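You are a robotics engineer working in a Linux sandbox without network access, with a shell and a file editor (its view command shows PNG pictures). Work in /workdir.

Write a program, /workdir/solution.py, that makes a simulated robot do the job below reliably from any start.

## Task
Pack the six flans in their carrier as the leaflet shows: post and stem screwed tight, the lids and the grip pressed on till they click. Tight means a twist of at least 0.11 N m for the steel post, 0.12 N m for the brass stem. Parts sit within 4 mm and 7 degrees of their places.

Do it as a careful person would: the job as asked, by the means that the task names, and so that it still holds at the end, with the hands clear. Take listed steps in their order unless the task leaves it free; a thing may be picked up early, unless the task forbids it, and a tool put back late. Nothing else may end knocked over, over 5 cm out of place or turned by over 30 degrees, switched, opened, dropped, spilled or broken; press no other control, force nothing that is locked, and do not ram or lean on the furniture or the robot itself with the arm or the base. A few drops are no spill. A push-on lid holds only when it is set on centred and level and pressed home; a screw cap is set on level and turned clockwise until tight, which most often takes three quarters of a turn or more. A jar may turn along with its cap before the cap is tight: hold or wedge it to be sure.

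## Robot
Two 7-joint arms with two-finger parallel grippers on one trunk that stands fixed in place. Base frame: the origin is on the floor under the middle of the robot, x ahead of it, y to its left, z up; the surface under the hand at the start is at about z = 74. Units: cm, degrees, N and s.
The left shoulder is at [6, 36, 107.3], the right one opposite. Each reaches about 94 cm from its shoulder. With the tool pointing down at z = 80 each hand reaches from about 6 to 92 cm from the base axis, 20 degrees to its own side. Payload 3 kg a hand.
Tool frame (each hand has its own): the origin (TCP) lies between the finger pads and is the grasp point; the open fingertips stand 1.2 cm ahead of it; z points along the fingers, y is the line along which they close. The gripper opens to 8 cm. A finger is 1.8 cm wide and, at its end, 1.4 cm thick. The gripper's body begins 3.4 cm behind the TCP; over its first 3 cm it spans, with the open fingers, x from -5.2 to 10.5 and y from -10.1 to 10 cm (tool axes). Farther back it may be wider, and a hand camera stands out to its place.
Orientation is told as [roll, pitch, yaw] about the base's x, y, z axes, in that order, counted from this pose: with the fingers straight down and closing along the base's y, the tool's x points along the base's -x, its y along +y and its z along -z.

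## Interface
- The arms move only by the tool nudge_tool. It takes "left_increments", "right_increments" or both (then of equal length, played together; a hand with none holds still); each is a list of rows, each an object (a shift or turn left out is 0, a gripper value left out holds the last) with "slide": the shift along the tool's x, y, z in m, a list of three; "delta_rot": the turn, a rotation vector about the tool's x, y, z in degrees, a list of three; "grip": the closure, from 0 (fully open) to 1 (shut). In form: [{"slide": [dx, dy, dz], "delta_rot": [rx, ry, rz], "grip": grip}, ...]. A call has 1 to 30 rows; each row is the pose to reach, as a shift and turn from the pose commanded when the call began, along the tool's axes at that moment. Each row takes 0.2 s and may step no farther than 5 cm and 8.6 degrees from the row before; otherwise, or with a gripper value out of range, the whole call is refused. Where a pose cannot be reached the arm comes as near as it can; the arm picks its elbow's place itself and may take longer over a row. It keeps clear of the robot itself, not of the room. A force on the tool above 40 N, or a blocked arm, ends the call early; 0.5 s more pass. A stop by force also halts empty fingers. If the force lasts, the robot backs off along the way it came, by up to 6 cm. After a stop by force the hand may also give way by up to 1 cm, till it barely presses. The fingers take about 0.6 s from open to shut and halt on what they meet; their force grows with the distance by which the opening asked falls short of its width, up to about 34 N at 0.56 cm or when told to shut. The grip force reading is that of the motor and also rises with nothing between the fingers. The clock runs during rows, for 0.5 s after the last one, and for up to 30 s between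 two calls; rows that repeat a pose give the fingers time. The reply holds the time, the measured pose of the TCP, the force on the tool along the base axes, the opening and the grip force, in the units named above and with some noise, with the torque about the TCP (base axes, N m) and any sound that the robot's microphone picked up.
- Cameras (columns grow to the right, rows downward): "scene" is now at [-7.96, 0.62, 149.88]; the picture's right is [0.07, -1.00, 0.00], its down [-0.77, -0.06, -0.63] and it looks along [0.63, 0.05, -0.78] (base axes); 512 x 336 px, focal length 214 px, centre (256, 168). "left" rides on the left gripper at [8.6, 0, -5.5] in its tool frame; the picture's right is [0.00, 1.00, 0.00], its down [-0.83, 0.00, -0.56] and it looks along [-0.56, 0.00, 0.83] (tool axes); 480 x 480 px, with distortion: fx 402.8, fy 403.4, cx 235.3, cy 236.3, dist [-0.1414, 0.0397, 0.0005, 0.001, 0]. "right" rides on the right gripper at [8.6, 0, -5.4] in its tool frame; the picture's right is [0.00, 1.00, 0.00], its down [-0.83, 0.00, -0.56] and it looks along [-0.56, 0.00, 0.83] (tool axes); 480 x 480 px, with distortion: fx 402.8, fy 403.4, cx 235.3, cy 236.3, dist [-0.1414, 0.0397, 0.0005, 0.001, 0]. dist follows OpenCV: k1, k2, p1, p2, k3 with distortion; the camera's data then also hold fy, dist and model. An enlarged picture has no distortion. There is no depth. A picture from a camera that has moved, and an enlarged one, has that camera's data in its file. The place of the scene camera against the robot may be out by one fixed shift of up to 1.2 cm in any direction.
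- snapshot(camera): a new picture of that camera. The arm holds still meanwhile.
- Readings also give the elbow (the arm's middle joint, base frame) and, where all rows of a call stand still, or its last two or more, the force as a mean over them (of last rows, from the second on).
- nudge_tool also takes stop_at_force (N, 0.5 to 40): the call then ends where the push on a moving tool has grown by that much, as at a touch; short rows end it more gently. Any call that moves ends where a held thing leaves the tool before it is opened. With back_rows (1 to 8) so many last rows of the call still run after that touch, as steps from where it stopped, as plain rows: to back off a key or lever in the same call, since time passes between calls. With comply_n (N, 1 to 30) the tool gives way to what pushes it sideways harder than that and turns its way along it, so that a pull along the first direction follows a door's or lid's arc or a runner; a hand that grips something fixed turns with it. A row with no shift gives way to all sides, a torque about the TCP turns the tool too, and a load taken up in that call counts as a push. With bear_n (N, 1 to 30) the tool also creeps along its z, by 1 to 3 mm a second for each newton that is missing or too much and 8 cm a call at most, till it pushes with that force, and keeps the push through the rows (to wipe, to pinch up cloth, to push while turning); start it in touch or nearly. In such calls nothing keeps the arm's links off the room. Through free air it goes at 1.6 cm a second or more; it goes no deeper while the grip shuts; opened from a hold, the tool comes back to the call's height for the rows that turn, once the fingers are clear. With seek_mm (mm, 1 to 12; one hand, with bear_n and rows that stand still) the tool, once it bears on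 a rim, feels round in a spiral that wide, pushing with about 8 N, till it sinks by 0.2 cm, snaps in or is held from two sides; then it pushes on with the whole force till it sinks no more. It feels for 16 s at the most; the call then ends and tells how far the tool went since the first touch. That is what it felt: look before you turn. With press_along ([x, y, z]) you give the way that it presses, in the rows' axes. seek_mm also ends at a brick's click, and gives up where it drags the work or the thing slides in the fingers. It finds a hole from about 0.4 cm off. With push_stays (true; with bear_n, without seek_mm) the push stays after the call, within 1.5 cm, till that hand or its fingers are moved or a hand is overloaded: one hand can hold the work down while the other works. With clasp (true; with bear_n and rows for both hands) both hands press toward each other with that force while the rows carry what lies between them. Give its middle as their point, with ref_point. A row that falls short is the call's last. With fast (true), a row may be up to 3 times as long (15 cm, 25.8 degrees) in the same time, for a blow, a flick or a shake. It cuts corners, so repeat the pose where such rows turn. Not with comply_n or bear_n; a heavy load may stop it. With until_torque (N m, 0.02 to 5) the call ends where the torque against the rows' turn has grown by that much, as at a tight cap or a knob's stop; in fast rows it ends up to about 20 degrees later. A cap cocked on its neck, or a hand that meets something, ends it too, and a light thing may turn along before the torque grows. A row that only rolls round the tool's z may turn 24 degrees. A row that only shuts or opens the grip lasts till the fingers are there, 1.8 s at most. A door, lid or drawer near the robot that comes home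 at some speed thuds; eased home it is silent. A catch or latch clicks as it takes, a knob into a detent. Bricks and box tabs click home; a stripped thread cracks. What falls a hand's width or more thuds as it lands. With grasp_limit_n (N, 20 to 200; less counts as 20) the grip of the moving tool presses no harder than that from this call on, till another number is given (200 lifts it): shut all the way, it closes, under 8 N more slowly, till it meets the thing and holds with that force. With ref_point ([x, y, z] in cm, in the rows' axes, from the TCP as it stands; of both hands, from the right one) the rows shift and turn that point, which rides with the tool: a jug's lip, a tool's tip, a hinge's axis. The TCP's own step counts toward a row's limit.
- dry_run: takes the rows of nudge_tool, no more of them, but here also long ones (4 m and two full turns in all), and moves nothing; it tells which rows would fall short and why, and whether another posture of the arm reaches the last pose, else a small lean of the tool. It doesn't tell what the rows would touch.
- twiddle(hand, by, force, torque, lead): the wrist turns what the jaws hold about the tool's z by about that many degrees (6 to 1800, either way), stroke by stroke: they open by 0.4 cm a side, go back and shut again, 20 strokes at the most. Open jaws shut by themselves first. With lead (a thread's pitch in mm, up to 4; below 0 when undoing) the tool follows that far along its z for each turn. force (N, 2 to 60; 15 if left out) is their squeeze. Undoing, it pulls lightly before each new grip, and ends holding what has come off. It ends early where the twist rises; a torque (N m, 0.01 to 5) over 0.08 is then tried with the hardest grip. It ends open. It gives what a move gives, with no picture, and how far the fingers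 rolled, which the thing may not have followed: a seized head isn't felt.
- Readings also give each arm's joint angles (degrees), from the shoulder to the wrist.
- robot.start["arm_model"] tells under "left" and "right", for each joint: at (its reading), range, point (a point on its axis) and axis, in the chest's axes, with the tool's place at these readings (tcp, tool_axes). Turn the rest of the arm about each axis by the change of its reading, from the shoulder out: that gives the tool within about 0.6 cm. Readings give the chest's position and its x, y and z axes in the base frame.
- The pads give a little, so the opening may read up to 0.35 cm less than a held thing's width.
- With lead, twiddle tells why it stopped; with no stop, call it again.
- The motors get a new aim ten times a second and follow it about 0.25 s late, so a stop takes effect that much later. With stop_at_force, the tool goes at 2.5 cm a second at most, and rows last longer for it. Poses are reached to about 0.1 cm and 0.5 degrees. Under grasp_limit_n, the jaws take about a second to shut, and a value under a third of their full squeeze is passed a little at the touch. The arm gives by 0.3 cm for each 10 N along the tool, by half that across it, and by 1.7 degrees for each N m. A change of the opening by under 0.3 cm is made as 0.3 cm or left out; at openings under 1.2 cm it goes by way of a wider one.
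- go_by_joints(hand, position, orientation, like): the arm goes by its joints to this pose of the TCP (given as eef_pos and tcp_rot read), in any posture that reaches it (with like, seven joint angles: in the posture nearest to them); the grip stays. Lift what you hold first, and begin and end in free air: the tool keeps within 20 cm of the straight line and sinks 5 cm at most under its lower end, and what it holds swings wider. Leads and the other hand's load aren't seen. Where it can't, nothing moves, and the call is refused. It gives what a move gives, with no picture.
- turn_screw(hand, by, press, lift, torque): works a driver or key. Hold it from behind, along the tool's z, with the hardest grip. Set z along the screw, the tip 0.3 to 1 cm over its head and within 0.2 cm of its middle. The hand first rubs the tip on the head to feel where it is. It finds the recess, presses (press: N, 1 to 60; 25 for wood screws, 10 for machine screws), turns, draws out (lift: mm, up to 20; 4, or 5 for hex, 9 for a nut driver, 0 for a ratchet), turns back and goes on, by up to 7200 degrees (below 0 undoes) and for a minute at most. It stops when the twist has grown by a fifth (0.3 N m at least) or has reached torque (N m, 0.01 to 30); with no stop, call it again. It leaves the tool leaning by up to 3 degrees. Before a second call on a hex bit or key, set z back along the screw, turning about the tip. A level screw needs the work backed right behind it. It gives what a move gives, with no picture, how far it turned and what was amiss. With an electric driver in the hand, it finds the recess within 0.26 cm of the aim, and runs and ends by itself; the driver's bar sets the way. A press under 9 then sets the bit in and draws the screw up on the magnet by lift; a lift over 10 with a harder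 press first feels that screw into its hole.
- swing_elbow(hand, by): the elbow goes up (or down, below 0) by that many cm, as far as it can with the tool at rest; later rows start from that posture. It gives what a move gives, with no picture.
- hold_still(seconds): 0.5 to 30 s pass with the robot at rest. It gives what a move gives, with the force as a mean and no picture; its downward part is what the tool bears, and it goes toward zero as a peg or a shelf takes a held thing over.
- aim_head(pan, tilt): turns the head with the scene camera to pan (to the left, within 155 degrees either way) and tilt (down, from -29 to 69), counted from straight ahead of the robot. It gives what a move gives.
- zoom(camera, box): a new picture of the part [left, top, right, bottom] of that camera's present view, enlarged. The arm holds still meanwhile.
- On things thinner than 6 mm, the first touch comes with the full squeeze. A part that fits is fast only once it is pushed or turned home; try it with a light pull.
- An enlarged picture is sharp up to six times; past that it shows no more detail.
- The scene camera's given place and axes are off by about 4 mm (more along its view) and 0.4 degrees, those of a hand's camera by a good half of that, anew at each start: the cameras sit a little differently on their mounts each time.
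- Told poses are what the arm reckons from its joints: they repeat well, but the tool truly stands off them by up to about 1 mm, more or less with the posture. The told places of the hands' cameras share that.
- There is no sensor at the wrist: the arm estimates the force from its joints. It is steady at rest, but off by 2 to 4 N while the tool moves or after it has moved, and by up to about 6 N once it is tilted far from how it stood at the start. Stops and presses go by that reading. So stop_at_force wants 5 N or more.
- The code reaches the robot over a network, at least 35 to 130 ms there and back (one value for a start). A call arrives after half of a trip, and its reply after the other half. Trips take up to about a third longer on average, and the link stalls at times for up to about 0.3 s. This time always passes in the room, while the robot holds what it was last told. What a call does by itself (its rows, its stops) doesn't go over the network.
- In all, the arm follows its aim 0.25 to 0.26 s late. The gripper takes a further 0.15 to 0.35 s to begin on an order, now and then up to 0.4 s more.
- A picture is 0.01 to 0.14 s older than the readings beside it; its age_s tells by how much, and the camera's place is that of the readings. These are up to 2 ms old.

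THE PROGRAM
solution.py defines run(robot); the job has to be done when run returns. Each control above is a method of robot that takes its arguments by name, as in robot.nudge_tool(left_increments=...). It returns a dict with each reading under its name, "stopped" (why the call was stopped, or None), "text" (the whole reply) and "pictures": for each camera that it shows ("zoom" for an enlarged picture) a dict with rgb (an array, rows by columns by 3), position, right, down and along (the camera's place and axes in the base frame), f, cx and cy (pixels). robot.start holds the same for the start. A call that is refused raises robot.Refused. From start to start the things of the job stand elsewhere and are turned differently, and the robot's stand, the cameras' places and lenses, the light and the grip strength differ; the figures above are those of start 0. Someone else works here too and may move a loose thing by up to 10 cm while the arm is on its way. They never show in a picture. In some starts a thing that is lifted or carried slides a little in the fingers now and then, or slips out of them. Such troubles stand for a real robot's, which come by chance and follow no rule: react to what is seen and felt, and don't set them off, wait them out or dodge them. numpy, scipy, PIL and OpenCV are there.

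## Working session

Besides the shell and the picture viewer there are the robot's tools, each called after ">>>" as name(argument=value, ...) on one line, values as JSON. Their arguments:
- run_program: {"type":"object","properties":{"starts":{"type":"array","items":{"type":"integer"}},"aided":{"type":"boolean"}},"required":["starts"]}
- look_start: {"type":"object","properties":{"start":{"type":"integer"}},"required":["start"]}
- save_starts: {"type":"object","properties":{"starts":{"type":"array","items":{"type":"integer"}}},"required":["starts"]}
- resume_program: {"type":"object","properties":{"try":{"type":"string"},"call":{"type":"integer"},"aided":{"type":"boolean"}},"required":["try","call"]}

Start 0 reads:
time: 0.0
left_eef_pos: [57.77, 23.86, 100.57]
left_tcp_rot: [0.0, 0.0, 0.0]
left_wrist_force: [0.0, 0.0, 0.0]
left_wrist_torque: [0.0, 0.0, 0.0]
left_gripper_width: 8.02
left_grasp_force: 0.1
left_joint angles: [7.5, 1.6, 5.7, 126.8, -0.2, 51.6, 13.3]
left_elbow: [14.89, 34.0, 138.69]
right_eef_pos: [54.29, -20.17, 99.19]
right_tcp_rot: [0.0, 0.0, -0.1]
right_wrist_force: [0.0, 0.0, 0.0]
right_wrist_torque: [0.0, 0.0, 0.0]
right_gripper_width: 8.02
right_grasp_force: 0.1
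right_joint angles: [14.2, -0.9, 3.9, 132.2, 0.1, 48.7, 18.2]
right_elbow: [13.3, -33.59, 139.0]
chest position: [0.01, 0.01, 107.3]
chest axes: [[1.0, -0.0004, 0.0], [0.0004, 1.0, 0.0], [0.0, 0.0, 1.0]]
head pan, tilt: [4.2, 50.8]
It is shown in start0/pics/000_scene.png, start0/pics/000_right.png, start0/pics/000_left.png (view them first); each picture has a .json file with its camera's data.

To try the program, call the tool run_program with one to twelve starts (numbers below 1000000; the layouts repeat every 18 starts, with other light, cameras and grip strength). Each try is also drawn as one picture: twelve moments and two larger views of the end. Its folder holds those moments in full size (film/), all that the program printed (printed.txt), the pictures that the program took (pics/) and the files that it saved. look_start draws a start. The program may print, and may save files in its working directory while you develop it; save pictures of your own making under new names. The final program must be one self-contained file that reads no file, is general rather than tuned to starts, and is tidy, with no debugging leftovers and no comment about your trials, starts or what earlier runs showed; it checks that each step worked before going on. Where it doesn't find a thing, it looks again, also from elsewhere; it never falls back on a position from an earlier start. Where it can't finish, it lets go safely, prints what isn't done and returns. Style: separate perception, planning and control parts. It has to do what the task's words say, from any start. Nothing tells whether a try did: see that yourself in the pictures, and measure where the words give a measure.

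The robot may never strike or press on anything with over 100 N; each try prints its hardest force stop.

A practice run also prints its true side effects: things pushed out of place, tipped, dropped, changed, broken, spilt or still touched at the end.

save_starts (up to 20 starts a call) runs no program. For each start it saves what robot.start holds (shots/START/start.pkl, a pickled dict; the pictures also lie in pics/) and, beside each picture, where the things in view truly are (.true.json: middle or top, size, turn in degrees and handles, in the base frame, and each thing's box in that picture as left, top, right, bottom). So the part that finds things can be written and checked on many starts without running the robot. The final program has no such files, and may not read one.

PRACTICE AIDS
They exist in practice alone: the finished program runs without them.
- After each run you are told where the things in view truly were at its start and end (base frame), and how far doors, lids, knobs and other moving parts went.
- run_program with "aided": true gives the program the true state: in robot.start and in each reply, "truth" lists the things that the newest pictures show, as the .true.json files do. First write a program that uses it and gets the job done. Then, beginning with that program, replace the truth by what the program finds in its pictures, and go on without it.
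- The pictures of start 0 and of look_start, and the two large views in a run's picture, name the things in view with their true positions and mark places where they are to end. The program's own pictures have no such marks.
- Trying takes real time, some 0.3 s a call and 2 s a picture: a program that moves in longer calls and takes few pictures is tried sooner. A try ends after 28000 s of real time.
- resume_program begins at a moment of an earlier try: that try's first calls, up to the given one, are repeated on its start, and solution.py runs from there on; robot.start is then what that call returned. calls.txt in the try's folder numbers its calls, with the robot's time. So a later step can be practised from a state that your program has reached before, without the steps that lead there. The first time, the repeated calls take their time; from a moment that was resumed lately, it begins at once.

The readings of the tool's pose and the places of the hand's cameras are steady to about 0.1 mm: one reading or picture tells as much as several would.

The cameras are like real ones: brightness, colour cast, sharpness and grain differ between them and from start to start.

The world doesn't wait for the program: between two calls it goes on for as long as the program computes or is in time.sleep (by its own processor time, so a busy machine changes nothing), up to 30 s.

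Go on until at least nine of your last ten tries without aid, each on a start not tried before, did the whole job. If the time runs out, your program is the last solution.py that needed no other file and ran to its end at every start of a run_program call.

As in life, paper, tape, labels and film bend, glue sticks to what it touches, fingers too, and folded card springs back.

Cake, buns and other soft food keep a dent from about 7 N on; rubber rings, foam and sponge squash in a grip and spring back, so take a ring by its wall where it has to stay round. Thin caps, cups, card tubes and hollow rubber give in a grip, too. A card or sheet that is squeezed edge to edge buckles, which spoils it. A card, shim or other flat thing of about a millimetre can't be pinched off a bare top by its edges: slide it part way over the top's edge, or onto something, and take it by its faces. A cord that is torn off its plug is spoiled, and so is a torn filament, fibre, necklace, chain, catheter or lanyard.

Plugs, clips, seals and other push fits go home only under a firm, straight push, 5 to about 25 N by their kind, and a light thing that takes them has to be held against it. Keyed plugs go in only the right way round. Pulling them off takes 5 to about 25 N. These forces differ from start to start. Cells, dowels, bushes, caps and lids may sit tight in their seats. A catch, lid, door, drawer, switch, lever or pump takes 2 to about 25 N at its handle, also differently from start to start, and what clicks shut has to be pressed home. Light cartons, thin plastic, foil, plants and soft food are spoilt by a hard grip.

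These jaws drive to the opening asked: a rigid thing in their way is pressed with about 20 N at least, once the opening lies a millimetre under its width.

```bash
cd /workdir; ls -laR . | head -100; cat start0/pics/*.json; nproc; free -g; python3 -c "import cv2, scipy, numpy; print(cv2.__version__, scipy.__version__, numpy.__version__)"
```

```text
.:
total 16
drwxr-xr-x  4 agent agent 4096 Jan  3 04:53 .
drwxr-xr-x 22 root  root  4096 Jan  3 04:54 ..
drwxr-xr-x  2 agent agent 4096 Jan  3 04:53 pics
drwxr-xr-x  3 agent agent 4096 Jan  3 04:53 start0

./pics:
total 8
drwxr-xr-x 2 agent agent 4096 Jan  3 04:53 .
drwxr-xr-x 4 agent agent 4096 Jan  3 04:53 ..

./start0:
total 12
drwxr-xr-x 3 agent agent 4096 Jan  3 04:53 .
drwxr-xr-x 4 agent agent 4096 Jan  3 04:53 ..
drwxr-xr-x 2 agent agent 4096 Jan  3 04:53 pics

./start0/pics:
total 892
drwxr-xr-x 2 agent agent   4096 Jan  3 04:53 .
drwxr-xr-x 3 agent agent   4096 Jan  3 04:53 ..
-rw-r--r-- 1 agent agent    270 Jan  1  1970 000_left.json
-rw-r--r-- 1 agent agent 341210 Jan  1  1970 000_left.png
-rw-r--r-- 1 agent agent    272 Jan  1  1970 000_right.json
-rw-r--r-- 1 agent agent 257694 Jan  1  1970 000_right.png
-rw-r--r-- 1 agent agent    192 Jan  1  1970 000_scene.json
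-rw-r--r-- 1 agent agent 289312 Jan  1  1970 000_scene.png
{"position": [49.26, 23.96, 105.96], "right": [0.0009, 1.0, 0.0011], "down": [0.8268, -0.0013, 0.5625], "along": [0.5625, 0.0004, -0.8268], "f": 402.8, "cx": 235.3, "cy": 236.3, "fy": 403.4, "dist": [-0.1414, 0.0397, 0.0005, 0.001, 0], "model": "radial", "age_s": 0.033}{"position": [45.74, -20.16, 104.57], "right": [0.0021, 1.0, 0.0007], "down": [0.8267, -0.0022, 0.5626], "along": [0.5626, -0.0006, -0.8267], "f": 402.8, "cx": 235.3, "cy": 236.3, "fy": 403.4, "dist": [-0.1414, 0.0397, 0.0005, 0.001, 0], "model": "radial", "age_s": 0.046}{"position": [-7.96, 0.62, 149.88], "right": [0.0728, -0.9973, 0.0], "down": [-0.7732, -0.0564, -0.6317], "along": [0.63, 0.046, -0.7752], "f": 213.8, "cx": 256.0, "cy": 168.0, "age_s": 0.047}2
               total        used        free      shared  buff/cache   available
Mem:               3           0           3           0           0           3
Swap:              0           0           0
4.12.0 1.16.1 2.3.5
```

View /workdir/start0/pics/000_scene.png

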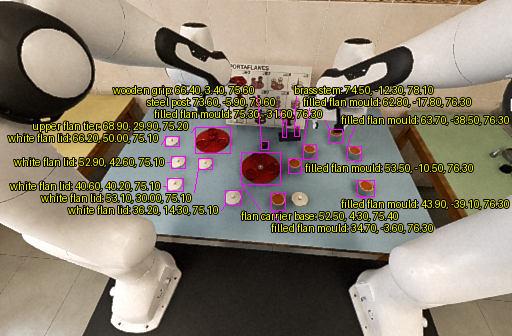

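View /workdir/start0/pics/000_right.png

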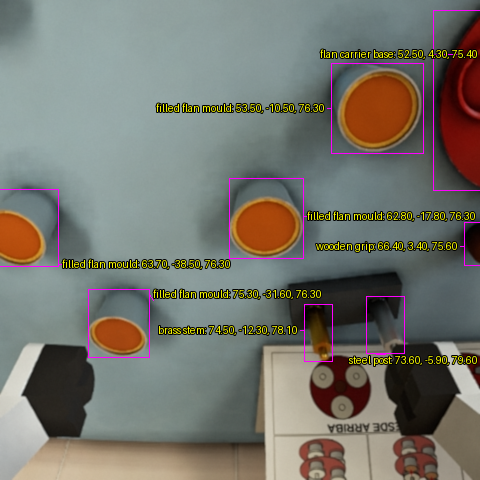

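View /workdir/start0/pics/000_left.png

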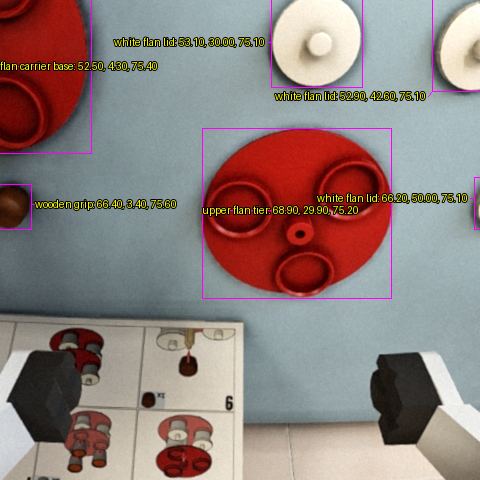

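>>> save_starts(starts=[0,1,2,3,4,5,6,7,8,9,10,11,12,13,14,15,16,17])

```text
shots/0: start.pkl, pics/000_scene.true.json, pics/000_right.true.json, pics/000_left.true.json
shots/1: start.pkl, pics/000_scene.true.json, pics/000_right.true.json, pics/000_left.true.json
shots/2: start.pkl, pics/000_scene.true.json, pics/000_right.true.json, pics/000_left.true.json
shots/3: start.pkl, pics/000_scene.true.json, pics/000_right.true.json, pics/000_left.true.json
shots/4: start.pkl, pics/000_scene.true.json, pics/000_right.true.json, pics/000_left.true.json
shots/5: start.pkl, pics/000_scene.true.json, pics/000_right.true.json, pics/000_left.true.json
shots/6: start.pkl, pics/000_scene.true.json, pics/000_right.true.json, pics/000_left.true.json
shots/7: start.pkl, pics/000_scene.true.json, pics/000_right.true.json, pics/000_left.true.json
shots/8: start.pkl, pics/000_scene.true.json, pics/000_right.true.json, pics/000_left.true.json
shots/9: start.pkl, pics/000_scene.true.json, pics/000_right.true.json, pics/000_left.true.json
shots/10: start.pkl, pics/000_scene.true.json, pics/000_right.true.json, pics/000_left.true.json
shots/11: start.pkl, pics/000_scene.true.json, pics/000_right.true.json, pics/000_left.true.json
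shots/12: start.pkl, pics/000_scene.true.json, pics/000_right.true.json, pics/000_left.true.json
shots/13: start.pkl, pics/000_scene.true.json, pics/000_right.true.json, pics/000_left.true.json
shots/14: start.pkl, pics/000_scene.true.json, pics/000_right.true.json, pics/000_left.true.json
shots/15: start.pkl, pics/000_scene.true.json, pics/000_right.true.json, pics/000_left.true.json
shots/16: start.pkl, pics/000_scene.true.json, pics/000_right.true.json, pics/000_left.true.json
shots/17: start.pkl, pics/000_scene.true.json, pics/000_right.true.json, pics/000_left.true.json
```

>>> look_start(start=0)

```text
time: 0.0
left_eef_pos: [57.77, 23.86, 100.57]
left_tcp_rot: [0.0, 0.0, 0.0]
left_wrist_force: [0.0, 0.0, 0.0]
left_wrist_torque: [0.0, 0.0, 0.0]
left_gripper_width: 8.02
left_grasp_force: 0.1
left_joint angles: [7.5, 1.6, 5.7, 126.8, -0.2, 51.6, 13.3]
left_elbow: [14.89, 34.0, 138.69]
right_eef_pos: [54.29, -20.17, 99.19]
right_tcp_rot: [0.0, 0.0, -0.1]
right_wrist_force: [0.0, 0.0, 0.0]
right_wrist_torque: [0.0, 0.0, 0.0]
right_gripper_width: 8.02
right_grasp_force: 0.1
right_joint angles: [14.2, -0.9, 3.9, 132.2, 0.1, 48.7, 18.2]
right_elbow: [13.3, -33.59, 139.0]
chest position: [0.01, 0.01, 107.3]
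chest axes: [[1.0, -0.0004, 0.0], [0.0004, 1.0, 0.0], [0.0, 0.0, 1.0]]
head pan, tilt: [4.2, 50.8]
pictures: runs/002_start0/pics/000_scene.png, runs/002_start0/pics/000_right.png, runs/002_start0/pics/000_left.png
```

```bash
cd /workdir; ls shots/0 shots/0/pics; cat shots/0/pics/000_scene.true.json; echo; python3 -c "
import pickle
d=pickle.load(open('shots/0/start.pkl','rb'))
for k,v in d.items():
    if k=='pictures':
        for c,p in v.items(): print(c,{a:(b if a!='rgb' else b.shape) for a,b in p.items()})
    else: print(k,repr(v))
"
```

```text
shots/0:
pics
start.pkl

shots/0/pics:
000_left.json
000_left.png
000_left.true.json
000_right.json
000_right.png
000_right.true.json
000_scene.json
000_scene.png
000_scene.true.json
{"time_s": 0.0, "things": [{"name": "flan carrier base", "centre": [52.5, 4.3, 75.4], "size": [17.8, 17.8, 2.8], "yaw": 171.0, "tilt": 0, "foot_top_z": [74.0, 76.8], "box": [241, 152, 280, 184]}, {"name": "upper flan tier", "centre": [68.9, 29.9, 75.2], "size": [17.8, 17.8, 2.4], "yaw": -79.0, "tilt": 0, "foot_top_z": [74.0, 76.4], "box": [195, 127, 230, 153]}, {"name": "filled flan mould", "centre": [53.5, -10.5, 76.3], "size": [5.7, 5.7, 4.6], "yaw": -90.0, "tilt": 0, "foot_top_z": [74.0, 78.6], "box": [288, 158, 301, 173]}, {"name": "filled flan mould", "centre": [43.9, -39.1, 76.3], "size": [5.7, 5.7, 4.6], "yaw": -36.0, "tilt": 0, "foot_top_z": [74.0, 78.6], "box": [357, 180, 374, 196]}, {"name": "filled flan mould", "centre": [63.7, -38.5, 76.3], "size": [5.7, 5.7, 4.6], "yaw": 34.0, "tilt": 0, "foot_top_z": [74.0, 78.6], "box": [347, 146, 361, 160]}, {"name": "filled flan mould", "centre": [34.7, -3.6, 76.3], "size": [5.7, 5.7, 4.6], "yaw": -173.0, "tilt": 0, "foot_top_z": [74.0, 78.6], "box": [271, 192, 285, 210]}, {"name": "filled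 flan mould", "centre": [75.3, -31.6, 76.3], "size": [5.7, 5.7, 4.6], "yaw": 128.0, "tilt": 0, "foot_top_z": [74.0, 78.6], "box": [329, 129, 342, 142]}, {"name": "filled flan mould", "centre": [62.8, -17.8, 76.3], "size": [5.7, 5.7, 4.6], "yaw": -30.0, "tilt": 0, "foot_top_z": [74.0, 78.6], "box": [303, 144, 316, 159]}, {"name": "steel post", "centre": [73.6, -5.9, 79.6], "size": [1.9, 1.6, 10.3], "yaw": -82.0, "tilt": 0, "foot_top_z": [74.5, 84.8], "box": [282, 121, 286, 137]}, {"name": "brass stem", "centre": [74.5, -12.3, 78.1], "size": [1.9, 1.6, 7.3], "yaw": -82.0, "tilt": 0, "foot_top_z": [74.5, 81.8], "box": [294, 126, 299, 136]}, {"name": "wooden grip", "centre": [66.4, 3.4, 75.6], "size": [3.6, 3.6, 3.2], "yaw": 94.0, "tilt": 0, "foot_top_z": [74.0, 77.2], "box": [261, 141, 268, 149]}, {"name": "white flan lid", "centre": [53.1, 30.0, 75.1], "size": [6.4, 6.4, 2.3], "yaw": -88.0, "tilt": 0, "foot_top_z": [74.0, 76.3], "box": [198, 158, 212, 169]}, {"name": "white flan lid", "centre": [40.6, 40.2, 75.1], "size": [6.4, 6.4, 2.3], "yaw": -11.0, "tilt": 0, "foot_top_z": [74.0, 76.3], "box": [167, 178, 183, 191]}, {"name": "white flan lid", "centre": [52.9, 42.6, 75.1], "size": [6.4, 6.4, 2.3], "yaw": -98.0, "tilt": 0, "foot_top_z": [74.0, 76.3], "box": [171, 156, 185, 168]}, {"name": "white flan lid", "centre": [36.2, 14.3, 75.1], "size": [6.4, 6.4, 2.3], "yaw": 139.0, "tilt": 0, "foot_top_z": [74.0, 76.3], "box": [225, 190, 241, 205]}, {"name": "white flan lid", "centre": [66.2, 50.0, 75.1], "size": [6.4, 6.4, 2.3], "yaw": -43.0, "tilt": 0, "foot_top_z": [74.0, 76.3], "box": [165, 136, 179, 146]}]}
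stopped None
text 'time: 0.0\nleft_eef_pos: [57.77, 23.86, 100.57]\nleft_tcp_rot: [0.0, 0.0, 0.0]\nleft_wrist_force: [0.0, 0.0, 0.0]\nleft_wrist_torque: [0.0, 0.0, 0.0]\nleft_gripper_width: 8.02\nleft_grasp_force: 0.1\nleft_joint angles: [7.5, 1.6, 5.7, 126.8, -0.2, 51.6, 13.3]\nleft_elbow: [14.89, 34.0, 138.69]\nright_eef_pos: [54.29, -20.17, 99.19]\nright_tcp_rot: [0.0, 0.0, -0.1]\nright_wrist_force: [0.0, 0.0, 0.0]\nright_wrist_torque: [0.0, 0.0, 0.0]\nright_gripper_width: 8.02\nright_grasp_force: 0.1\nright_joint angles: [14.2, -0.9, 3.9, 132.2, 0.1, 48.7, 18.2]\nright_elbow: [13.3, -33.59, 139.0]\nchest position: [0.01, 0.01, 107.3]\nchest axes: [[1.0, -0.0004, 0.0], [0.0004, 1.0, 0.0], [0.0, 0.0, 1.0]]\nhead pan, tilt: [4.2, 50.8]'
time 0.0
left_eef_pos [57.77, 23.86, 100.57]
left_tcp_rot [0.0, 0.0, 0.0]
left_wrist_force [0.0, 0.0, 0.0]
left_wrist_torque [0.0, 0.0, 0.0]
left_gripper_width 8.02
left_grasp_force 0.1
left_joint angles [7.5, 1.6, 5.7, 126.8, -0.2, 51.6, 13.3]
left_elbow [14.89, 34.0, 138.69]
right_eef_pos [54.29, -20.17, 99.19]
right_tcp_rot [0.0, 0.0, -0.1]
right_wrist_force [0.0, 0.0, 0.0]
right_wrist_torque [0.0, 0.0, 0.0]
right_gripper_width 8.02
right_grasp_force 0.1
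right_joint angles [14.2, -0.9, 3.9, 132.2, 0.1, 48.7, 18.2]
right_elbow [13.3, -33.59, 139.0]
chest position [0.01, 0.01, 107.3]
chest axes [[1.0, -0.0004, 0.0], [0.0004, 1.0, 0.0], [0.0, 0.0, 1.0]]
head pan, tilt [4.2, 50.8]
scene {'position': array([ -7.96,   0.62, 149.88]), 'right': array([ 0.0728, -0.9973,  0.    ]), 'down': array([-0.7732, -0.0564, -0.6317]), 'along': array([ 0.63  ,  0.046 , -0.7752]), 'f': 213.8, 'cx': 256.0, 'cy': 168.0, 'age_s': 0.047, 'rgb': (336, 512, 3)}
right {'position': array([ 45.74, -20.16, 104.57]), 'right': array([2.1e-03, 1.0e+00, 7.0e-04]), 'down': array([ 0.8267, -0.0022,  0.5626]), 'along': array([ 5.626e-01, -6.000e-04, -8.267e-01]), 'f': 402.8, 'cx': 235.3, 'cy': 236.3, 'fy': 403.4, 'dist': array([-0.1414,  0.0397,  0.0005,  0.001 ,  0.    ]), 'model': 'radial', 'age_s': 0.046, 'rgb': (480, 480, 3)}
left {'position': array([ 49.26,  23.96, 105.96]), 'right': array([9.0e-04, 1.0e+00, 1.1e-03]), 'down': array([ 0.8268, -0.0013,  0.5625]), 'along': array([ 5.625e-01,  4.000e-04, -8.268e-01]), 'f': 402.8, 'cx': 235.3, 'cy': 236.3, 'fy': 403.4, 'dist': array([-0.1414,  0.0397,  0.0005,  0.001 ,  0.    ]), 'model': 'radial', 'age_s': 0.033, 'rgb': (480, 480, 3)}
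arm_model {'left': {'at': [7.46, 1.62, 5.72, 126.81, -0.21, 51.57, 13.34], 'range': [[-164.0, 164.0], [-99.0, 99.0], [-164.0, 164.0], [6.0, 174.0], [-164.0, 164.0], [-33.0, 179.0], [-209.0, 119.0]], 'point': [[6.0, 36.0, 0.0], [6.0, 36.0, 0.0], [6.88, 35.88, 31.59], [14.91, 34.0, 31.36], [49.19, 25.93, 13.96], [49.19, 25.93, 13.96], [57.76, 23.9, 3.26]], 'axis': [[0.0, 0.0, -1.0], [0.1298, 0.9915, 0.0], [-0.028, 0.0037, -0.9996], [0.2279, 0.9737, -0.0028], [-0.7625, 0.1803, 0.6213], [0.2302, 0.9731, 0.0001], [-0.0002, -0.0001, 1.0]], 'slides': [False, False, False, False, False, False, False], 'tcp': [57.76, 23.91, -6.74], 'tool_axes': [[-1.0, -0.0006, -0.0002], [-0.0006, 1.0, 0.0001], [0.0002, 0.0001, -1.0]]}, 'right': {'at': [14.22, -0.92, 3.95, 132.21, 0.08, 48.67, 18.15], 'range': [[-164.0, 164.0], [-99.0, 99.0], [-164.0, 164.0], [6.0, 174.0], [-164.0, 164.0], [-33.0, 179.0], [-209.0, 119.0]], 'point': [[6.0, -36.0, 0.0], [6.0, -36.0, 0.0], [5.51, -36.12, 31.6], [13.35, -33.55, 31.73], [45.94, -22.88, 12.59], [45.94, -22.88, 12.59], [54.31, -20.14, 1.89]], 'axis': [[0.0, 0.0, 1.0], [-0.2457, 0.9693, 0.0], [-0.0156, -0.0039, 0.9999], [-0.3119, 0.9501, -0.0011], [0.7141, 0.2336, -0.6599], [-0.311, 0.9504, -0.0001], [0.0006, 0.0001, -1.0]], 'slides': [False, False, False, False, False, False, False], 'tcp': [54.31, -20.14, -8.11], 'tool_axes': [[-1.0, 0.0006, -0.0006], [0.0006, 1.0, 0.0001], [0.0006, 0.0001, -1.0]]}}
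```

```bash
cd /workdir; cat > /tmp/lay.py <<'E'
import json,glob,pickle
import numpy as np
for s in range(18):
    th={}
    for c in ['scene','left','right']:
        d=json.load(open(f'shots/{s}/pics/000_{c}.true.json'))
        for t in d['things']:
            th[(t['name'],tuple(t['centre']))]=t
    d=pickle.load(open(f'shots/{s}/start.pkl','rb'))
    print('==',s,d['left_eef_pos'],d['right_eef_pos'],d['left_tcp_rot'],d['chest position'],d['head pan, tilt'], d['pictures']['scene']['f'], d['pictures']['left']['f'])
    names=sorted(set(k[0] for k in th))
    for n in names:
        ts=[t for k,t in th.items() if k[0]==n]
        print('  ',n,ts[0]['size'],ts[0]['foot_top_z'],[(t['centre'][0],t['centre'][1],t['yaw']) for t in ts], [k for k in ts[0] if k not in ('name','centre','size','yaw','tilt','foot_top_z','box')])
E
python3 /tmp/lay.py
python3 - <<'E'
from PIL import Image
W=Image.new('RGB',(512*3,336*3))
for s in range(9):
    W.paste(Image.open(f'/workdir/shots/{s}/pics/000_scene.png'),((s%3)*512,(s//3)*336))
W.save('/tmp/a.png')
W=Image.new('RGB',(512*3,336*3))
for s in range(9):
    W.paste(Image.open(f'/workdir/shots/{s+9}/pics/000_scene.png'),((s%3)*512,(s//3)*336))
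W.save('/tmp/b.png')
E
```

```text
== 0 [57.77, 23.86, 100.57] [54.29, -20.17, 99.19] [0.0, 0.0, 0.0] [0.01, 0.01, 107.3] [4.2, 50.8] 213.8 402.8
   brass stem [1.9, 1.6, 7.3] [74.5, 81.8] [(74.5, -12.3, -82.0)] []
   filled flan mould [5.7, 5.7, 4.6] [74.0, 78.6] [(53.5, -10.5, -90.0), (43.9, -39.1, -36.0), (63.7, -38.5, 34.0), (34.7, -3.6, -173.0), (75.3, -31.6, 128.0), (62.8, -17.8, -30.0)] []
   flan carrier base [17.8, 17.8, 2.8] [74.0, 76.8] [(52.5, 4.3, 171.0)] []
   steel post [1.9, 1.6, 10.3] [74.5, 84.8] [(73.6, -5.9, -82.0)] []
   upper flan tier [17.8, 17.8, 2.4] [74.0, 76.4] [(68.9, 29.9, -79.0)] []
   white flan lid [6.4, 6.4, 2.3] [74.0, 76.3] [(53.1, 30.0, -88.0), (40.6, 40.2, -11.0), (52.9, 42.6, -98.0), (36.2, 14.3, 139.0), (66.2, 50.0, -43.0)] []
   wooden grip [3.6, 3.6, 3.2] [74.0, 77.2] [(66.4, 3.4, 94.0)] []
== 1 [59.61, 14.15, 104.54] [48.22, -22.7, 99.06] [0.0, 0.0, -0.1] [-0.02, -0.01, 107.31] [-0.8, 49.2] 200.0 402.8
   brass stem [1.9, 1.6, 7.3] [74.5, 81.8] [(74.9, -24.0, -83.0)] []
   filled flan mould [5.7, 5.7, 4.6] [74.0, 78.6] [(51.1, -24.4, -70.0), (47.7, -35.7, -5.0), (65.1, -20.4, -84.0), (38.3, -13.7, -101.0), (56.7, -34.1, -118.0), (79.5, -41.3, -57.0)] []
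   flan carrier base [17.8, 17.8, 2.8] [74.0, 76.8] [(60.1, -6.0, 4.0)] []
   steel post [1.9, 1.6, 10.3] [74.5, 84.8] [(74.1, -17.6, -83.0)] []
   upper flan tier [17.8, 17.8, 2.4] [74.0, 76.4] [(69.0, 21.5, -90.0)] []
   white flan lid [6.4, 6.4, 2.3] [74.0, 76.3] [(38.4, 38.1, 2.0), (50.4, 15.3, 67.0), (71.1, 48.4, -160.0), (45.2, 28.0, -22.0), (83.3, 36.4, -33.0)] []
   wooden grip [3.6, 3.6, 3.2] [74.0, 77.2] [(40.2, -3.4, 81.0)] []
== 2 [56.92, 30.15, 108.57] [51.84, -23.46, 98.37] [0.0, 0.0, -0.1] [0.02, 0.01, 107.3] [-1.9, 50.6] 194.2 402.8
   brass stem [1.9, 1.6, 7.3] [74.5, 81.8] [(75.6, -18.4, -90.0)] []
   filled flan mould [5.7, 5.7, 4.6] [74.0, 78.6] [(40.9, -2.5, -97.0), (65.3, -22.3, 98.0), (44.8, -17.0, -75.0), (84.7, -20.7, -76.0), (74.4, 3.9, -170.0), (69.4, -42.4, -6.0)] []
   flan carrier base [17.8, 17.8, 2.8] [74.0, 76.8] [(58.8, -1.3, -83.0)] []
   steel post [1.9, 1.6, 10.3] [74.5, 84.8] [(75.6, -12.0, -90.0)] []
   upper flan tier [17.8, 17.8, 2.4] [74.0, 76.4] [(69.0, 21.5, -90.0)] []
   white flan lid [6.4, 6.4, 2.3] [74.0, 76.3] [(40.1, 8.7, -104.0), (49.3, 23.4, 80.0), (32.7, 21.5, -152.0), (67.5, 40.5, -161.0), (83.6, 40.2, -34.0)] []
   wooden grip [3.6, 3.6, 3.2] [74.0, 77.2] [(53.6, -15.5, 67.0)] []
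== 3 [64.63, 19.31, 103.71] [53.64, -33.85, 101.26] [0.0, -0.1, 0.0] [0.0, -0.0, 107.3] [-1.7, 48.1] 258.7 402.8
   brass stem [1.9, 1.6, 7.3] [74.5, 81.8] [(76.9, -26.7, -91.0)] []
   filled flan mould [5.7, 5.7, 4.6] [74.0, 78.6] [(69.9, -4.1, 39.0), (40.5, -25.9, -144.0), (68.4, -20.7, -164.0), (78.1, -47.4, 72.0), (88.9, -33.5, -25.0), (57.0, -29.7, -120.0)] []
   flan carrier base [17.8, 17.8, 2.8] [74.0, 76.8] [(54.6, -5.1, -94.0)] []
   steel post [1.9, 1.6, 10.3] [74.5, 84.8] [(77.0, -20.3, -91.0)] []
   upper flan tier [17.8, 17.8, 2.4] [74.0, 76.4] [(69.7, 16.5, -90.0)] []
   white flan lid [6.4, 6.4, 2.3] [74.0, 76.3] [(41.5, 13.2, -51.0), (48.1, 23.3, -161.0), (63.5, 32.7, -149.0), (41.6, 36.9, -124.0), (78.8, 37.4, -148.0)] []
   wooden grip [3.6, 3.6, 3.2] [74.0, 77.2] [(74.3, -12.0, 173.0)] []
== 4 [57.81, 23.57, 108.31] [55.53, -23.66, 106.42] [0.0, 0.0, 0.0] [-0.01, 0.0, 107.3] [-1.2, 47.3] 204.2 402.8
   brass stem [1.9, 1.6, 7.3] [74.5, 81.8] [(80.6, -21.6, -84.0)] []
   filled flan mould [5.7, 5.7, 4.6] [74.0, 78.6] [(59.0, -18.9, -100.0), (56.8, -29.6, 159.0), (67.4, -31.1, -176.0), (70.5, -22.0, 144.0), (43.9, -13.0, 133.0), (54.7, -41.3, -63.0)] []
   flan carrier base [17.8, 17.8, 2.8] [74.0, 76.8] [(63.4, -4.7, -90.0)] []
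   steel post [1.9, 1.6, 10.3] [74.5, 84.8] [(79.9, -15.3, -84.0)] []
   upper flan tier [17.8, 17.8, 2.4] [74.0, 76.4] [(76.8, 15.6, -92.0)] []
   white flan lid [6.4, 6.4, 2.3] [74.0, 76.3] [(60.6, 10.1, 109.0), (59.2, 37.6, 165.0), (60.2, 25.3, -84.0), (44.8, 18.7, -160.0), (73.6, 39.0, -27.0)] []
   wooden grip [3.6, 3.6, 3.2] [74.0, 77.2] [(77.7, 0.8, -23.0)] []
== 5 [48.22, 17.98, 108.88] [50.58, -15.26, 102.01] [-0.1, -0.1, 0.0] [-0.01, 0.01, 107.29] [5.1, 48.6] 191.7 402.8
   brass stem [1.9, 1.6, 7.3] [74.5, 81.8] [(79.2, -13.9, -85.0)] []
   filled flan mould [5.7, 5.7, 4.6] [74.0, 78.6] [(60.1, -9.5, 2.0), (72.2, -24.8, 90.0), (59.6, -19.8, 174.0), (48.0, -14.8, -99.0), (46.7, -33.5, 117.0), (67.9, -37.3, 144.0)] []
   flan carrier base [17.8, 17.8, 2.8] [74.0, 76.8] [(69.7, 6.2, -92.0)] []
   steel post [1.9, 1.6, 10.3] [74.5, 84.8] [(78.6, -7.5, -85.0)] []
   upper flan tier [17.8, 17.8, 2.4] [74.0, 76.4] [(74.0, 26.5, -90.0)] []
   white flan lid [6.4, 6.4, 2.3] [74.0, 76.3] [(51.2, 21.1, -167.0), (52.4, 40.4, -1.0), (41.1, 30.7, 154.0), (50.9, 51.2, 176.0), (61.0, 42.6, -7.0)] []
   wooden grip [3.6, 3.6, 3.2] [74.0, 77.2] [(86.8, -16.2, 170.0)] []
== 6 [53.41, 18.62, 107.52] [57.51, -26.3, 105.19] [0.0, 0.0, -0.1] [0.01, -0.01, 107.31] [-2.1, 49.5] 192.3 402.8
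   brass stem [1.9, 1.6, 7.3] [74.5, 81.8] [(75.4, -28.2, -95.0)] []
   filled flan mould [5.7, 5.7, 4.6] [74.0, 78.6] [(40.9, -20.2, 13.0), (54.2, -37.7, 20.0), (40.3, -41.5, -93.0), (44.9, -10.7, 74.0), (62.5, -27.5, -152.0), (73.4, -53.4, -91.0)] []
   flan carrier base [17.8, 17.8, 2.8] [74.0, 76.8] [(60.0, -10.0, -90.0)] []
   steel post [1.9, 1.6, 10.3] [74.5, 84.8] [(76.0, -21.8, -95.0)] []
   upper flan tier [17.8, 17.8, 2.4] [74.0, 76.4] [(69.4, 12.2, -91.0)] []
   white flan lid [6.4, 6.4, 2.3] [74.0, 76.3] [(45.3, 6.1, -151.0), (39.8, 31.0, -134.0), (51.7, 22.4, 74.0), (54.6, 38.8, -120.0), (85.7, 31.2, 176.0)] []
   wooden grip [3.6, 3.6, 3.2] [74.0, 77.2] [(77.3, -10.9, -13.0)] []
== 7 [48.59, 24.32, 101.77] [56.98, -25.46, 103.2] [0.0, 0.1, -0.1] [0.01, -0.01, 107.3] [-2.9, 48.4] 193.4 402.8
   brass stem [1.9, 1.6, 7.3] [74.5, 81.8] [(76.6, -19.7, -86.0)] []
   filled flan mould [5.7, 5.7, 4.6] [74.0, 78.6] [(47.7, -28.5, 97.0), (41.6, -15.8, 178.0), (82.7, -40.0, -18.0), (50.2, -38.9, 1.0), (51.9, -14.9, -179.0), (62.2, -28.1, 60.0)] []
   flan carrier base [17.8, 17.8, 2.8] [74.0, 76.8] [(60.7, 0.8, -90.0)] []
   steel post [1.9, 1.6, 10.3] [74.5, 84.8] [(76.1, -13.4, -86.0)] []
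   upper flan tier [17.8, 17.8, 2.4] [74.0, 76.4] [(64.4, 25.4, -93.0)] []
   white flan lid [6.4, 6.4, 2.3] [74.0, 76.3] [(43.5, 5.6, -67.0), (45.8, 22.3, 157.0), (51.4, 45.7, -89.0), (69.6, 42.8, -97.0), (83.5, 31.4, -51.0)] []
   wooden grip [3.6, 3.6, 3.2] [74.0, 77.2] [(66.6, -16.3, -6.0)] []
== 8 [57.77, 32.62, 102.36] [56.33, -23.2, 108.19] [0.0, 0.0, -0.1] [0.0, 0.01, 107.3] [6.2, 49.1] 222.8 402.8
   brass stem [1.9, 1.6, 7.3] [74.5, 81.8] [(63.1, -24.5, -81.0)] []
   filled flan mould [5.7, 5.7, 4.6] [74.0, 78.6] [(71.7, -21.6, -139.0), (49.2, -18.3, -129.0), (54.7, 2.8, -18.0), (39.6, -20.8, 147.0), (47.4, -33.6, -179.0), (67.6, -40.4, 109.0)] []
   flan carrier base [17.8, 17.8, 2.8] [74.0, 76.8] [(70.3, 6.1, -89.0)] []
   steel post [1.9, 1.6, 10.3] [74.5, 84.8] [(62.1, -18.2, -81.0)] []
   upper flan tier [17.8, 17.8, 2.4] [74.0, 76.4] [(66.8, 28.8, -81.0)] []
   white flan lid [6.4, 6.4, 2.3] [74.0, 76.3] [(45.7, 47.3, 51.0), (35.2, 25.5, 33.0), (60.4, 55.2, -120.0), (46.3, 12.5, -167.0), (81.3, 45.5, -26.0)] []
   wooden grip [3.6, 3.6, 3.2] [74.0, 77.2] [(41.3, -7.4, 17.0)] []
== 9 [47.28, 37.25, 106.74] [57.22, -14.34, 102.83] [0.0, 0.0, -0.1] [0.01, 0.0, 107.3] [8.8, 48.7] 218.9 402.8
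   brass stem [1.9, 1.6, 7.3] [74.5, 81.8] [(76.6, -10.7, -106.0)] []
   filled flan mould [5.7, 5.7, 4.6] [74.0, 78.6] [(37.9, 5.7, -48.0), (57.5, -4.6, 149.0), (60.2, -21.7, 57.0), (50.3, -19.9, -45.0), (48.1, 20.1, 15.0), (89.2, -30.4, 99.0)] []
   flan carrier base [17.8, 17.8, 2.8] [74.0, 76.8] [(66.5, 10.6, -5.0)] []
   steel post [1.9, 1.6, 10.3] [74.5, 84.8] [(78.3, -4.6, -106.0)] []
   upper flan tier [17.8, 17.8, 2.4] [74.0, 76.4] [(74.4, 31.9, -88.0)] []
   white flan lid [6.4, 6.4, 2.3] [74.0, 76.3] [(57.3, 26.3, -110.0), (45.8, 30.6, -132.0), (44.7, 48.7, -135.0), (64.2, 52.5, 26.0), (79.9, 49.1, -64.0)] []
   wooden grip [3.6, 3.6, 3.2] [74.0, 77.2] [(81.8, 3.8, 69.0)] []
== 10 [47.42, 26.7, 100.04] [49.32, -16.58, 103.07] [0.0, 0.0, 0.0] [-0.01, -0.0, 107.31] [0.2, 49.7] 220.6 402.8
   brass stem [1.9, 1.6, 7.3] [74.5, 81.8] [(76.7, -19.5, -84.0)] []
   filled flan mould [5.7, 5.7, 4.6] [74.0, 78.6] [(63.6, -25.4, 63.0), (58.5, -35.5, 13.0), (62.9, -45.2, 48.0), (47.4, -35.2, 109.0), (65.6, -8.8, -39.0), (39.9, -13.3, -25.0)] []
   flan carrier base [17.8, 17.8, 2.8] [74.0, 76.8] [(44.1, 9.0, -33.0)] []
   steel post [1.9, 1.6, 10.3] [74.5, 84.8] [(76.1, -13.1, -84.0)] []
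   upper flan tier [17.8, 17.8, 2.4] [74.0, 76.4] [(69.5, 22.9, -87.0)] []
   white flan lid [6.4, 6.4, 2.3] [74.0, 76.3] [(52.0, 47.5, -13.0), (53.7, 30.6, -69.0), (37.3, 29.7, 16.0), (63.2, 46.4, 110.0), (86.4, 31.6, 68.0)] []
   wooden grip [3.6, 3.6, 3.2] [74.0, 77.2] [(67.6, -16.2, -177.0)] []
== 11 [49.36, 14.33, 98.61] [47.02, -22.09, 103.66] [0.0, 0.1, 0.0] [-0.0, -0.0, 107.32] [-6.4, 48.4] 230.8 402.8
   brass stem [1.9, 1.6, 7.3] [74.5, 81.8] [(73.8, -33.7, -102.0)] []
   filled flan mould [5.7, 5.7, 4.6] [74.0, 78.6] [(49.7, -17.9, 71.0), (88.6, -36.6, -62.0), (66.5, -47.6, 81.0), (58.2, -24.3, 97.0), (50.1, -7.6, 109.0), (58.0, -36.5, -109.0)] []
   flan carrier base [17.8, 17.8, 2.8] [74.0, 76.8] [(65.0, -5.0, -90.0)] []
   steel post [1.9, 1.6, 10.3] [74.5, 84.8] [(75.1, -27.4, -102.0)] []
   upper flan tier [17.8, 17.8, 2.4] [74.0, 76.4] [(72.5, 16.4, -91.0)] []
   white flan lid [6.4, 6.4, 2.3] [74.0, 76.3] [(49.3, 6.4, -145.0), (55.9, 17.7, -4.0), (39.7, 28.5, -70.0), (55.3, 34.2, -84.0), (77.4, -43.0, 80.0)] []
   wooden grip [3.6, 3.6, 3.2] [74.0, 77.2] [(79.6, -13.6, -61.0)] []
== 12 [53.84, 28.52, 99.97] [65.46, -18.29, 106.56] [0.0, 0.0, 0.0] [0.01, -0.0, 107.3] [-0.3, 50.1] 212.1 402.8
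   brass stem [1.9, 1.6, 7.3] [74.5, 81.8] [(76.3, -16.8, -85.0)] []
   filled flan mould [5.7, 5.7, 4.6] [74.0, 78.6] [(55.1, -33.5, 128.0), (55.3, -17.5, 82.0), (34.6, -16.9, 83.0), (64.8, -13.4, 16.0), (74.6, 5.8, 67.0), (69.4, -26.9, -17.0)] []
   flan carrier base [17.8, 17.8, 2.8] [74.0, 76.8] [(60.0, 5.0, -90.0)] []
   steel post [1.9, 1.6, 10.3] [74.5, 84.8] [(75.7, -10.5, -85.0)] []
   upper flan tier [17.8, 17.8, 2.4] [74.0, 76.4] [(67.5, 27.7, 95.0)] []
   white flan lid [6.4, 6.4, 2.3] [74.0, 76.3] [(45.1, -2.4, 91.0), (36.4, 36.2, -104.0), (37.4, 21.0, 108.0), (50.8, 43.7, 173.0), (79.2, 45.9, 134.0)] []
   wooden grip [3.6, 3.6, 3.2] [74.0, 77.2] [(82.6, 35.6, -145.0)] []
== 13 [66.98, 19.49, 101.37] [60.3, -26.24, 104.32] [0.0, 0.0, -0.1] [0.01, 0.0, 107.29] [-3.0, 50.9] 221.7 402.8
   brass stem [1.9, 1.6, 7.3] [74.5, 81.8] [(75.9, -26.0, -95.0)] []
   filled flan mould [5.7, 5.7, 4.6] [74.0, 78.6] [(45.3, -23.8, -162.0), (32.4, -27.9, -150.0), (52.3, -37.8, 161.0), (62.0, -32.6, 41.0), (62.7, -20.1, -177.0), (73.0, -40.0, -35.0)] []
   flan carrier base [17.8, 17.8, 2.8] [74.0, 76.8] [(62.1, -4.6, -3.0)] []
   steel post [1.9, 1.6, 10.3] [74.5, 84.8] [(76.5, -19.6, -95.0)] []
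   upper flan tier [17.8, 17.8, 2.4] [74.0, 76.4] [(70.4, 18.6, -96.0)] []
   white flan lid [6.4, 6.4, 2.3] [74.0, 76.3] [(45.6, 4.5, -176.0), (34.2, 8.7, -27.0), (47.3, 20.9, -74.0), (49.5, 34.5, 6.0), (67.7, 42.0, 146.0)] []
   wooden grip [3.6, 3.6, 3.2] [74.0, 77.2] [(56.0, 10.8, 155.0)] []
== 14 [56.43, 15.7, 99.3] [42.83, -34.82, 106.31] [0.0, 0.0, 0.0] [0.0, 0.01, 107.29] [-8.2, 48.9] 203.1 402.8
   brass stem [1.9, 1.6, 7.3] [74.5, 81.8] [(79.5, -23.8, -84.0)] []
   filled flan mould [5.7, 5.7, 4.6] [74.0, 78.6] [(59.5, -50.1, 168.0), (37.9, -34.4, -178.0), (77.1, -50.2, 27.0), (49.3, -23.9, -9.0), (61.4, -27.9, -74.0), (69.7, -31.7, -171.0)] []
   flan carrier base [17.8, 17.8, 2.8] [74.0, 76.8] [(64.0, -13.8, -89.0)] []
   steel post [1.9, 1.6, 10.3] [74.5, 84.8] [(78.8, -17.4, -84.0)] []
   upper flan tier [17.8, 17.8, 2.4] [74.0, 76.4] [(74.3, 11.9, -74.0)] []
   white flan lid [6.4, 6.4, 2.3] [74.0, 76.3] [(54.2, 11.6, 100.0), (45.3, -7.0, 38.0), (38.9, 15.2, -148.0), (80.5, 30.1, 5.0), (70.9, 32.1, -66.0)] []
   wooden grip [3.6, 3.6, 3.2] [74.0, 77.2] [(79.1, -9.5, -25.0)] []
== 15 [52.34, 40.5, 104.38] [47.99, -7.17, 104.35] [0.0, 0.0, 0.0] [0.01, 0.0, 107.3] [3.6, 49.7] 213.6 402.8
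   brass stem [1.9, 1.6, 7.3] [74.5, 81.8] [(76.9, -2.0, -84.0)] []
   filled flan mould [5.7, 5.7, 4.6] [74.0, 78.6] [(55.0, -11.8, 159.0), (42.2, 6.1, 50.0), (47.1, -20.3, -94.0), (65.5, -8.2, -39.0), (44.4, -5.0, 25.0), (58.7, -27.3, -159.0)] []
   flan carrier base [17.8, 17.8, 2.8] [74.0, 76.8] [(61.3, 10.7, -92.0)] []
   steel post [1.9, 1.6, 10.3] [74.5, 84.8] [(76.2, 4.3, -84.0)] []
   upper flan tier [17.8, 17.8, 2.4] [74.0, 76.4] [(70.4, 33.2, -87.0)] []
   white flan lid [6.4, 6.4, 2.3] [74.0, 76.3] [(43.8, 21.5, 3.0), (54.3, 28.2, 35.0), (33.5, 37.6, -61.0), (78.4, 57.5, -74.0), (87.8, 42.9, 67.0)] []
   wooden grip [3.6, 3.6, 3.2] [74.0, 77.2] [(75.7, 18.6, 68.0)] []
== 16 [58.24, 15.88, 99.95] [46.81, -23.48, 105.63] [0.0, 0.0, -0.1] [-0.01, -0.0, 107.28] [-1.5, 45.7] 206.9 402.8
   brass stem [1.9, 1.6, 7.3] [74.5, 81.8] [(81.9, -23.5, -89.0)] []
   filled flan mould [5.7, 5.7, 4.6] [74.0, 78.6] [(47.9, -7.2, -81.0), (53.9, -19.7, 118.0), (89.2, -38.1, 7.0), (81.4, -37.5, -4.0), (64.7, -28.0, 44.0), (77.6, -49.8, -58.0)] []
   flan carrier base [17.8, 17.8, 2.8] [74.0, 76.8] [(65.0, -5.0, -90.0)] []
   steel post [1.9, 1.6, 10.3] [74.5, 84.8] [(81.8, -17.1, -89.0)] []
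   upper flan tier [17.8, 17.8, 2.4] [74.0, 76.4] [(73.9, 14.9, -93.0)] []
   white flan lid [6.4, 6.4, 2.3] [74.0, 76.3] [(49.7, 3.3, 177.0), (50.1, 35.8, 13.0), (52.6, 18.3, -48.0), (67.6, 33.0, 13.0), (88.9, 29.5, 72.0)] []
   wooden grip [3.6, 3.6, 3.2] [74.0, 77.2] [(78.3, -9.1, 107.0)] []
== 17 [53.87, 15.74, 99.6] [52.28, -33.08, 102.11] [0.0, 0.0, 0.0] [-0.0, 0.0, 107.28] [-3.1, 49.3] 216.3 402.8
   brass stem [1.9, 1.6, 7.3] [74.5, 81.8] [(76.8, -20.9, -90.0)] []
   filled flan mould [5.7, 5.7, 4.6] [74.0, 78.6] [(36.3, -37.1, 174.0), (57.5, -39.8, -68.0), (62.0, -49.1, -11.0), (62.1, -30.8, -111.0), (48.8, -50.5, -154.0), (45.9, -26.7, 112.0)] []
   flan carrier base [17.8, 17.8, 2.8] [74.0, 76.8] [(48.7, -10.2, 174.0)] []
   steel post [1.9, 1.6, 10.3] [74.5, 84.8] [(76.9, -14.5, -90.0)] []
   upper flan tier [17.8, 17.8, 2.4] [74.0, 76.4] [(68.7, 11.8, -88.0)] []
   white flan lid [6.4, 6.4, 2.3] [74.0, 76.3] [(41.8, 6.5, -4.0), (53.1, 9.1, -94.0), (44.4, 21.8, -128.0), (54.9, 30.9, -155.0), (66.6, 35.9, -135.0)] []
   wooden grip [3.6, 3.6, 3.2] [74.0, 77.2] [(66.4, -11.6, -97.0)] []
```

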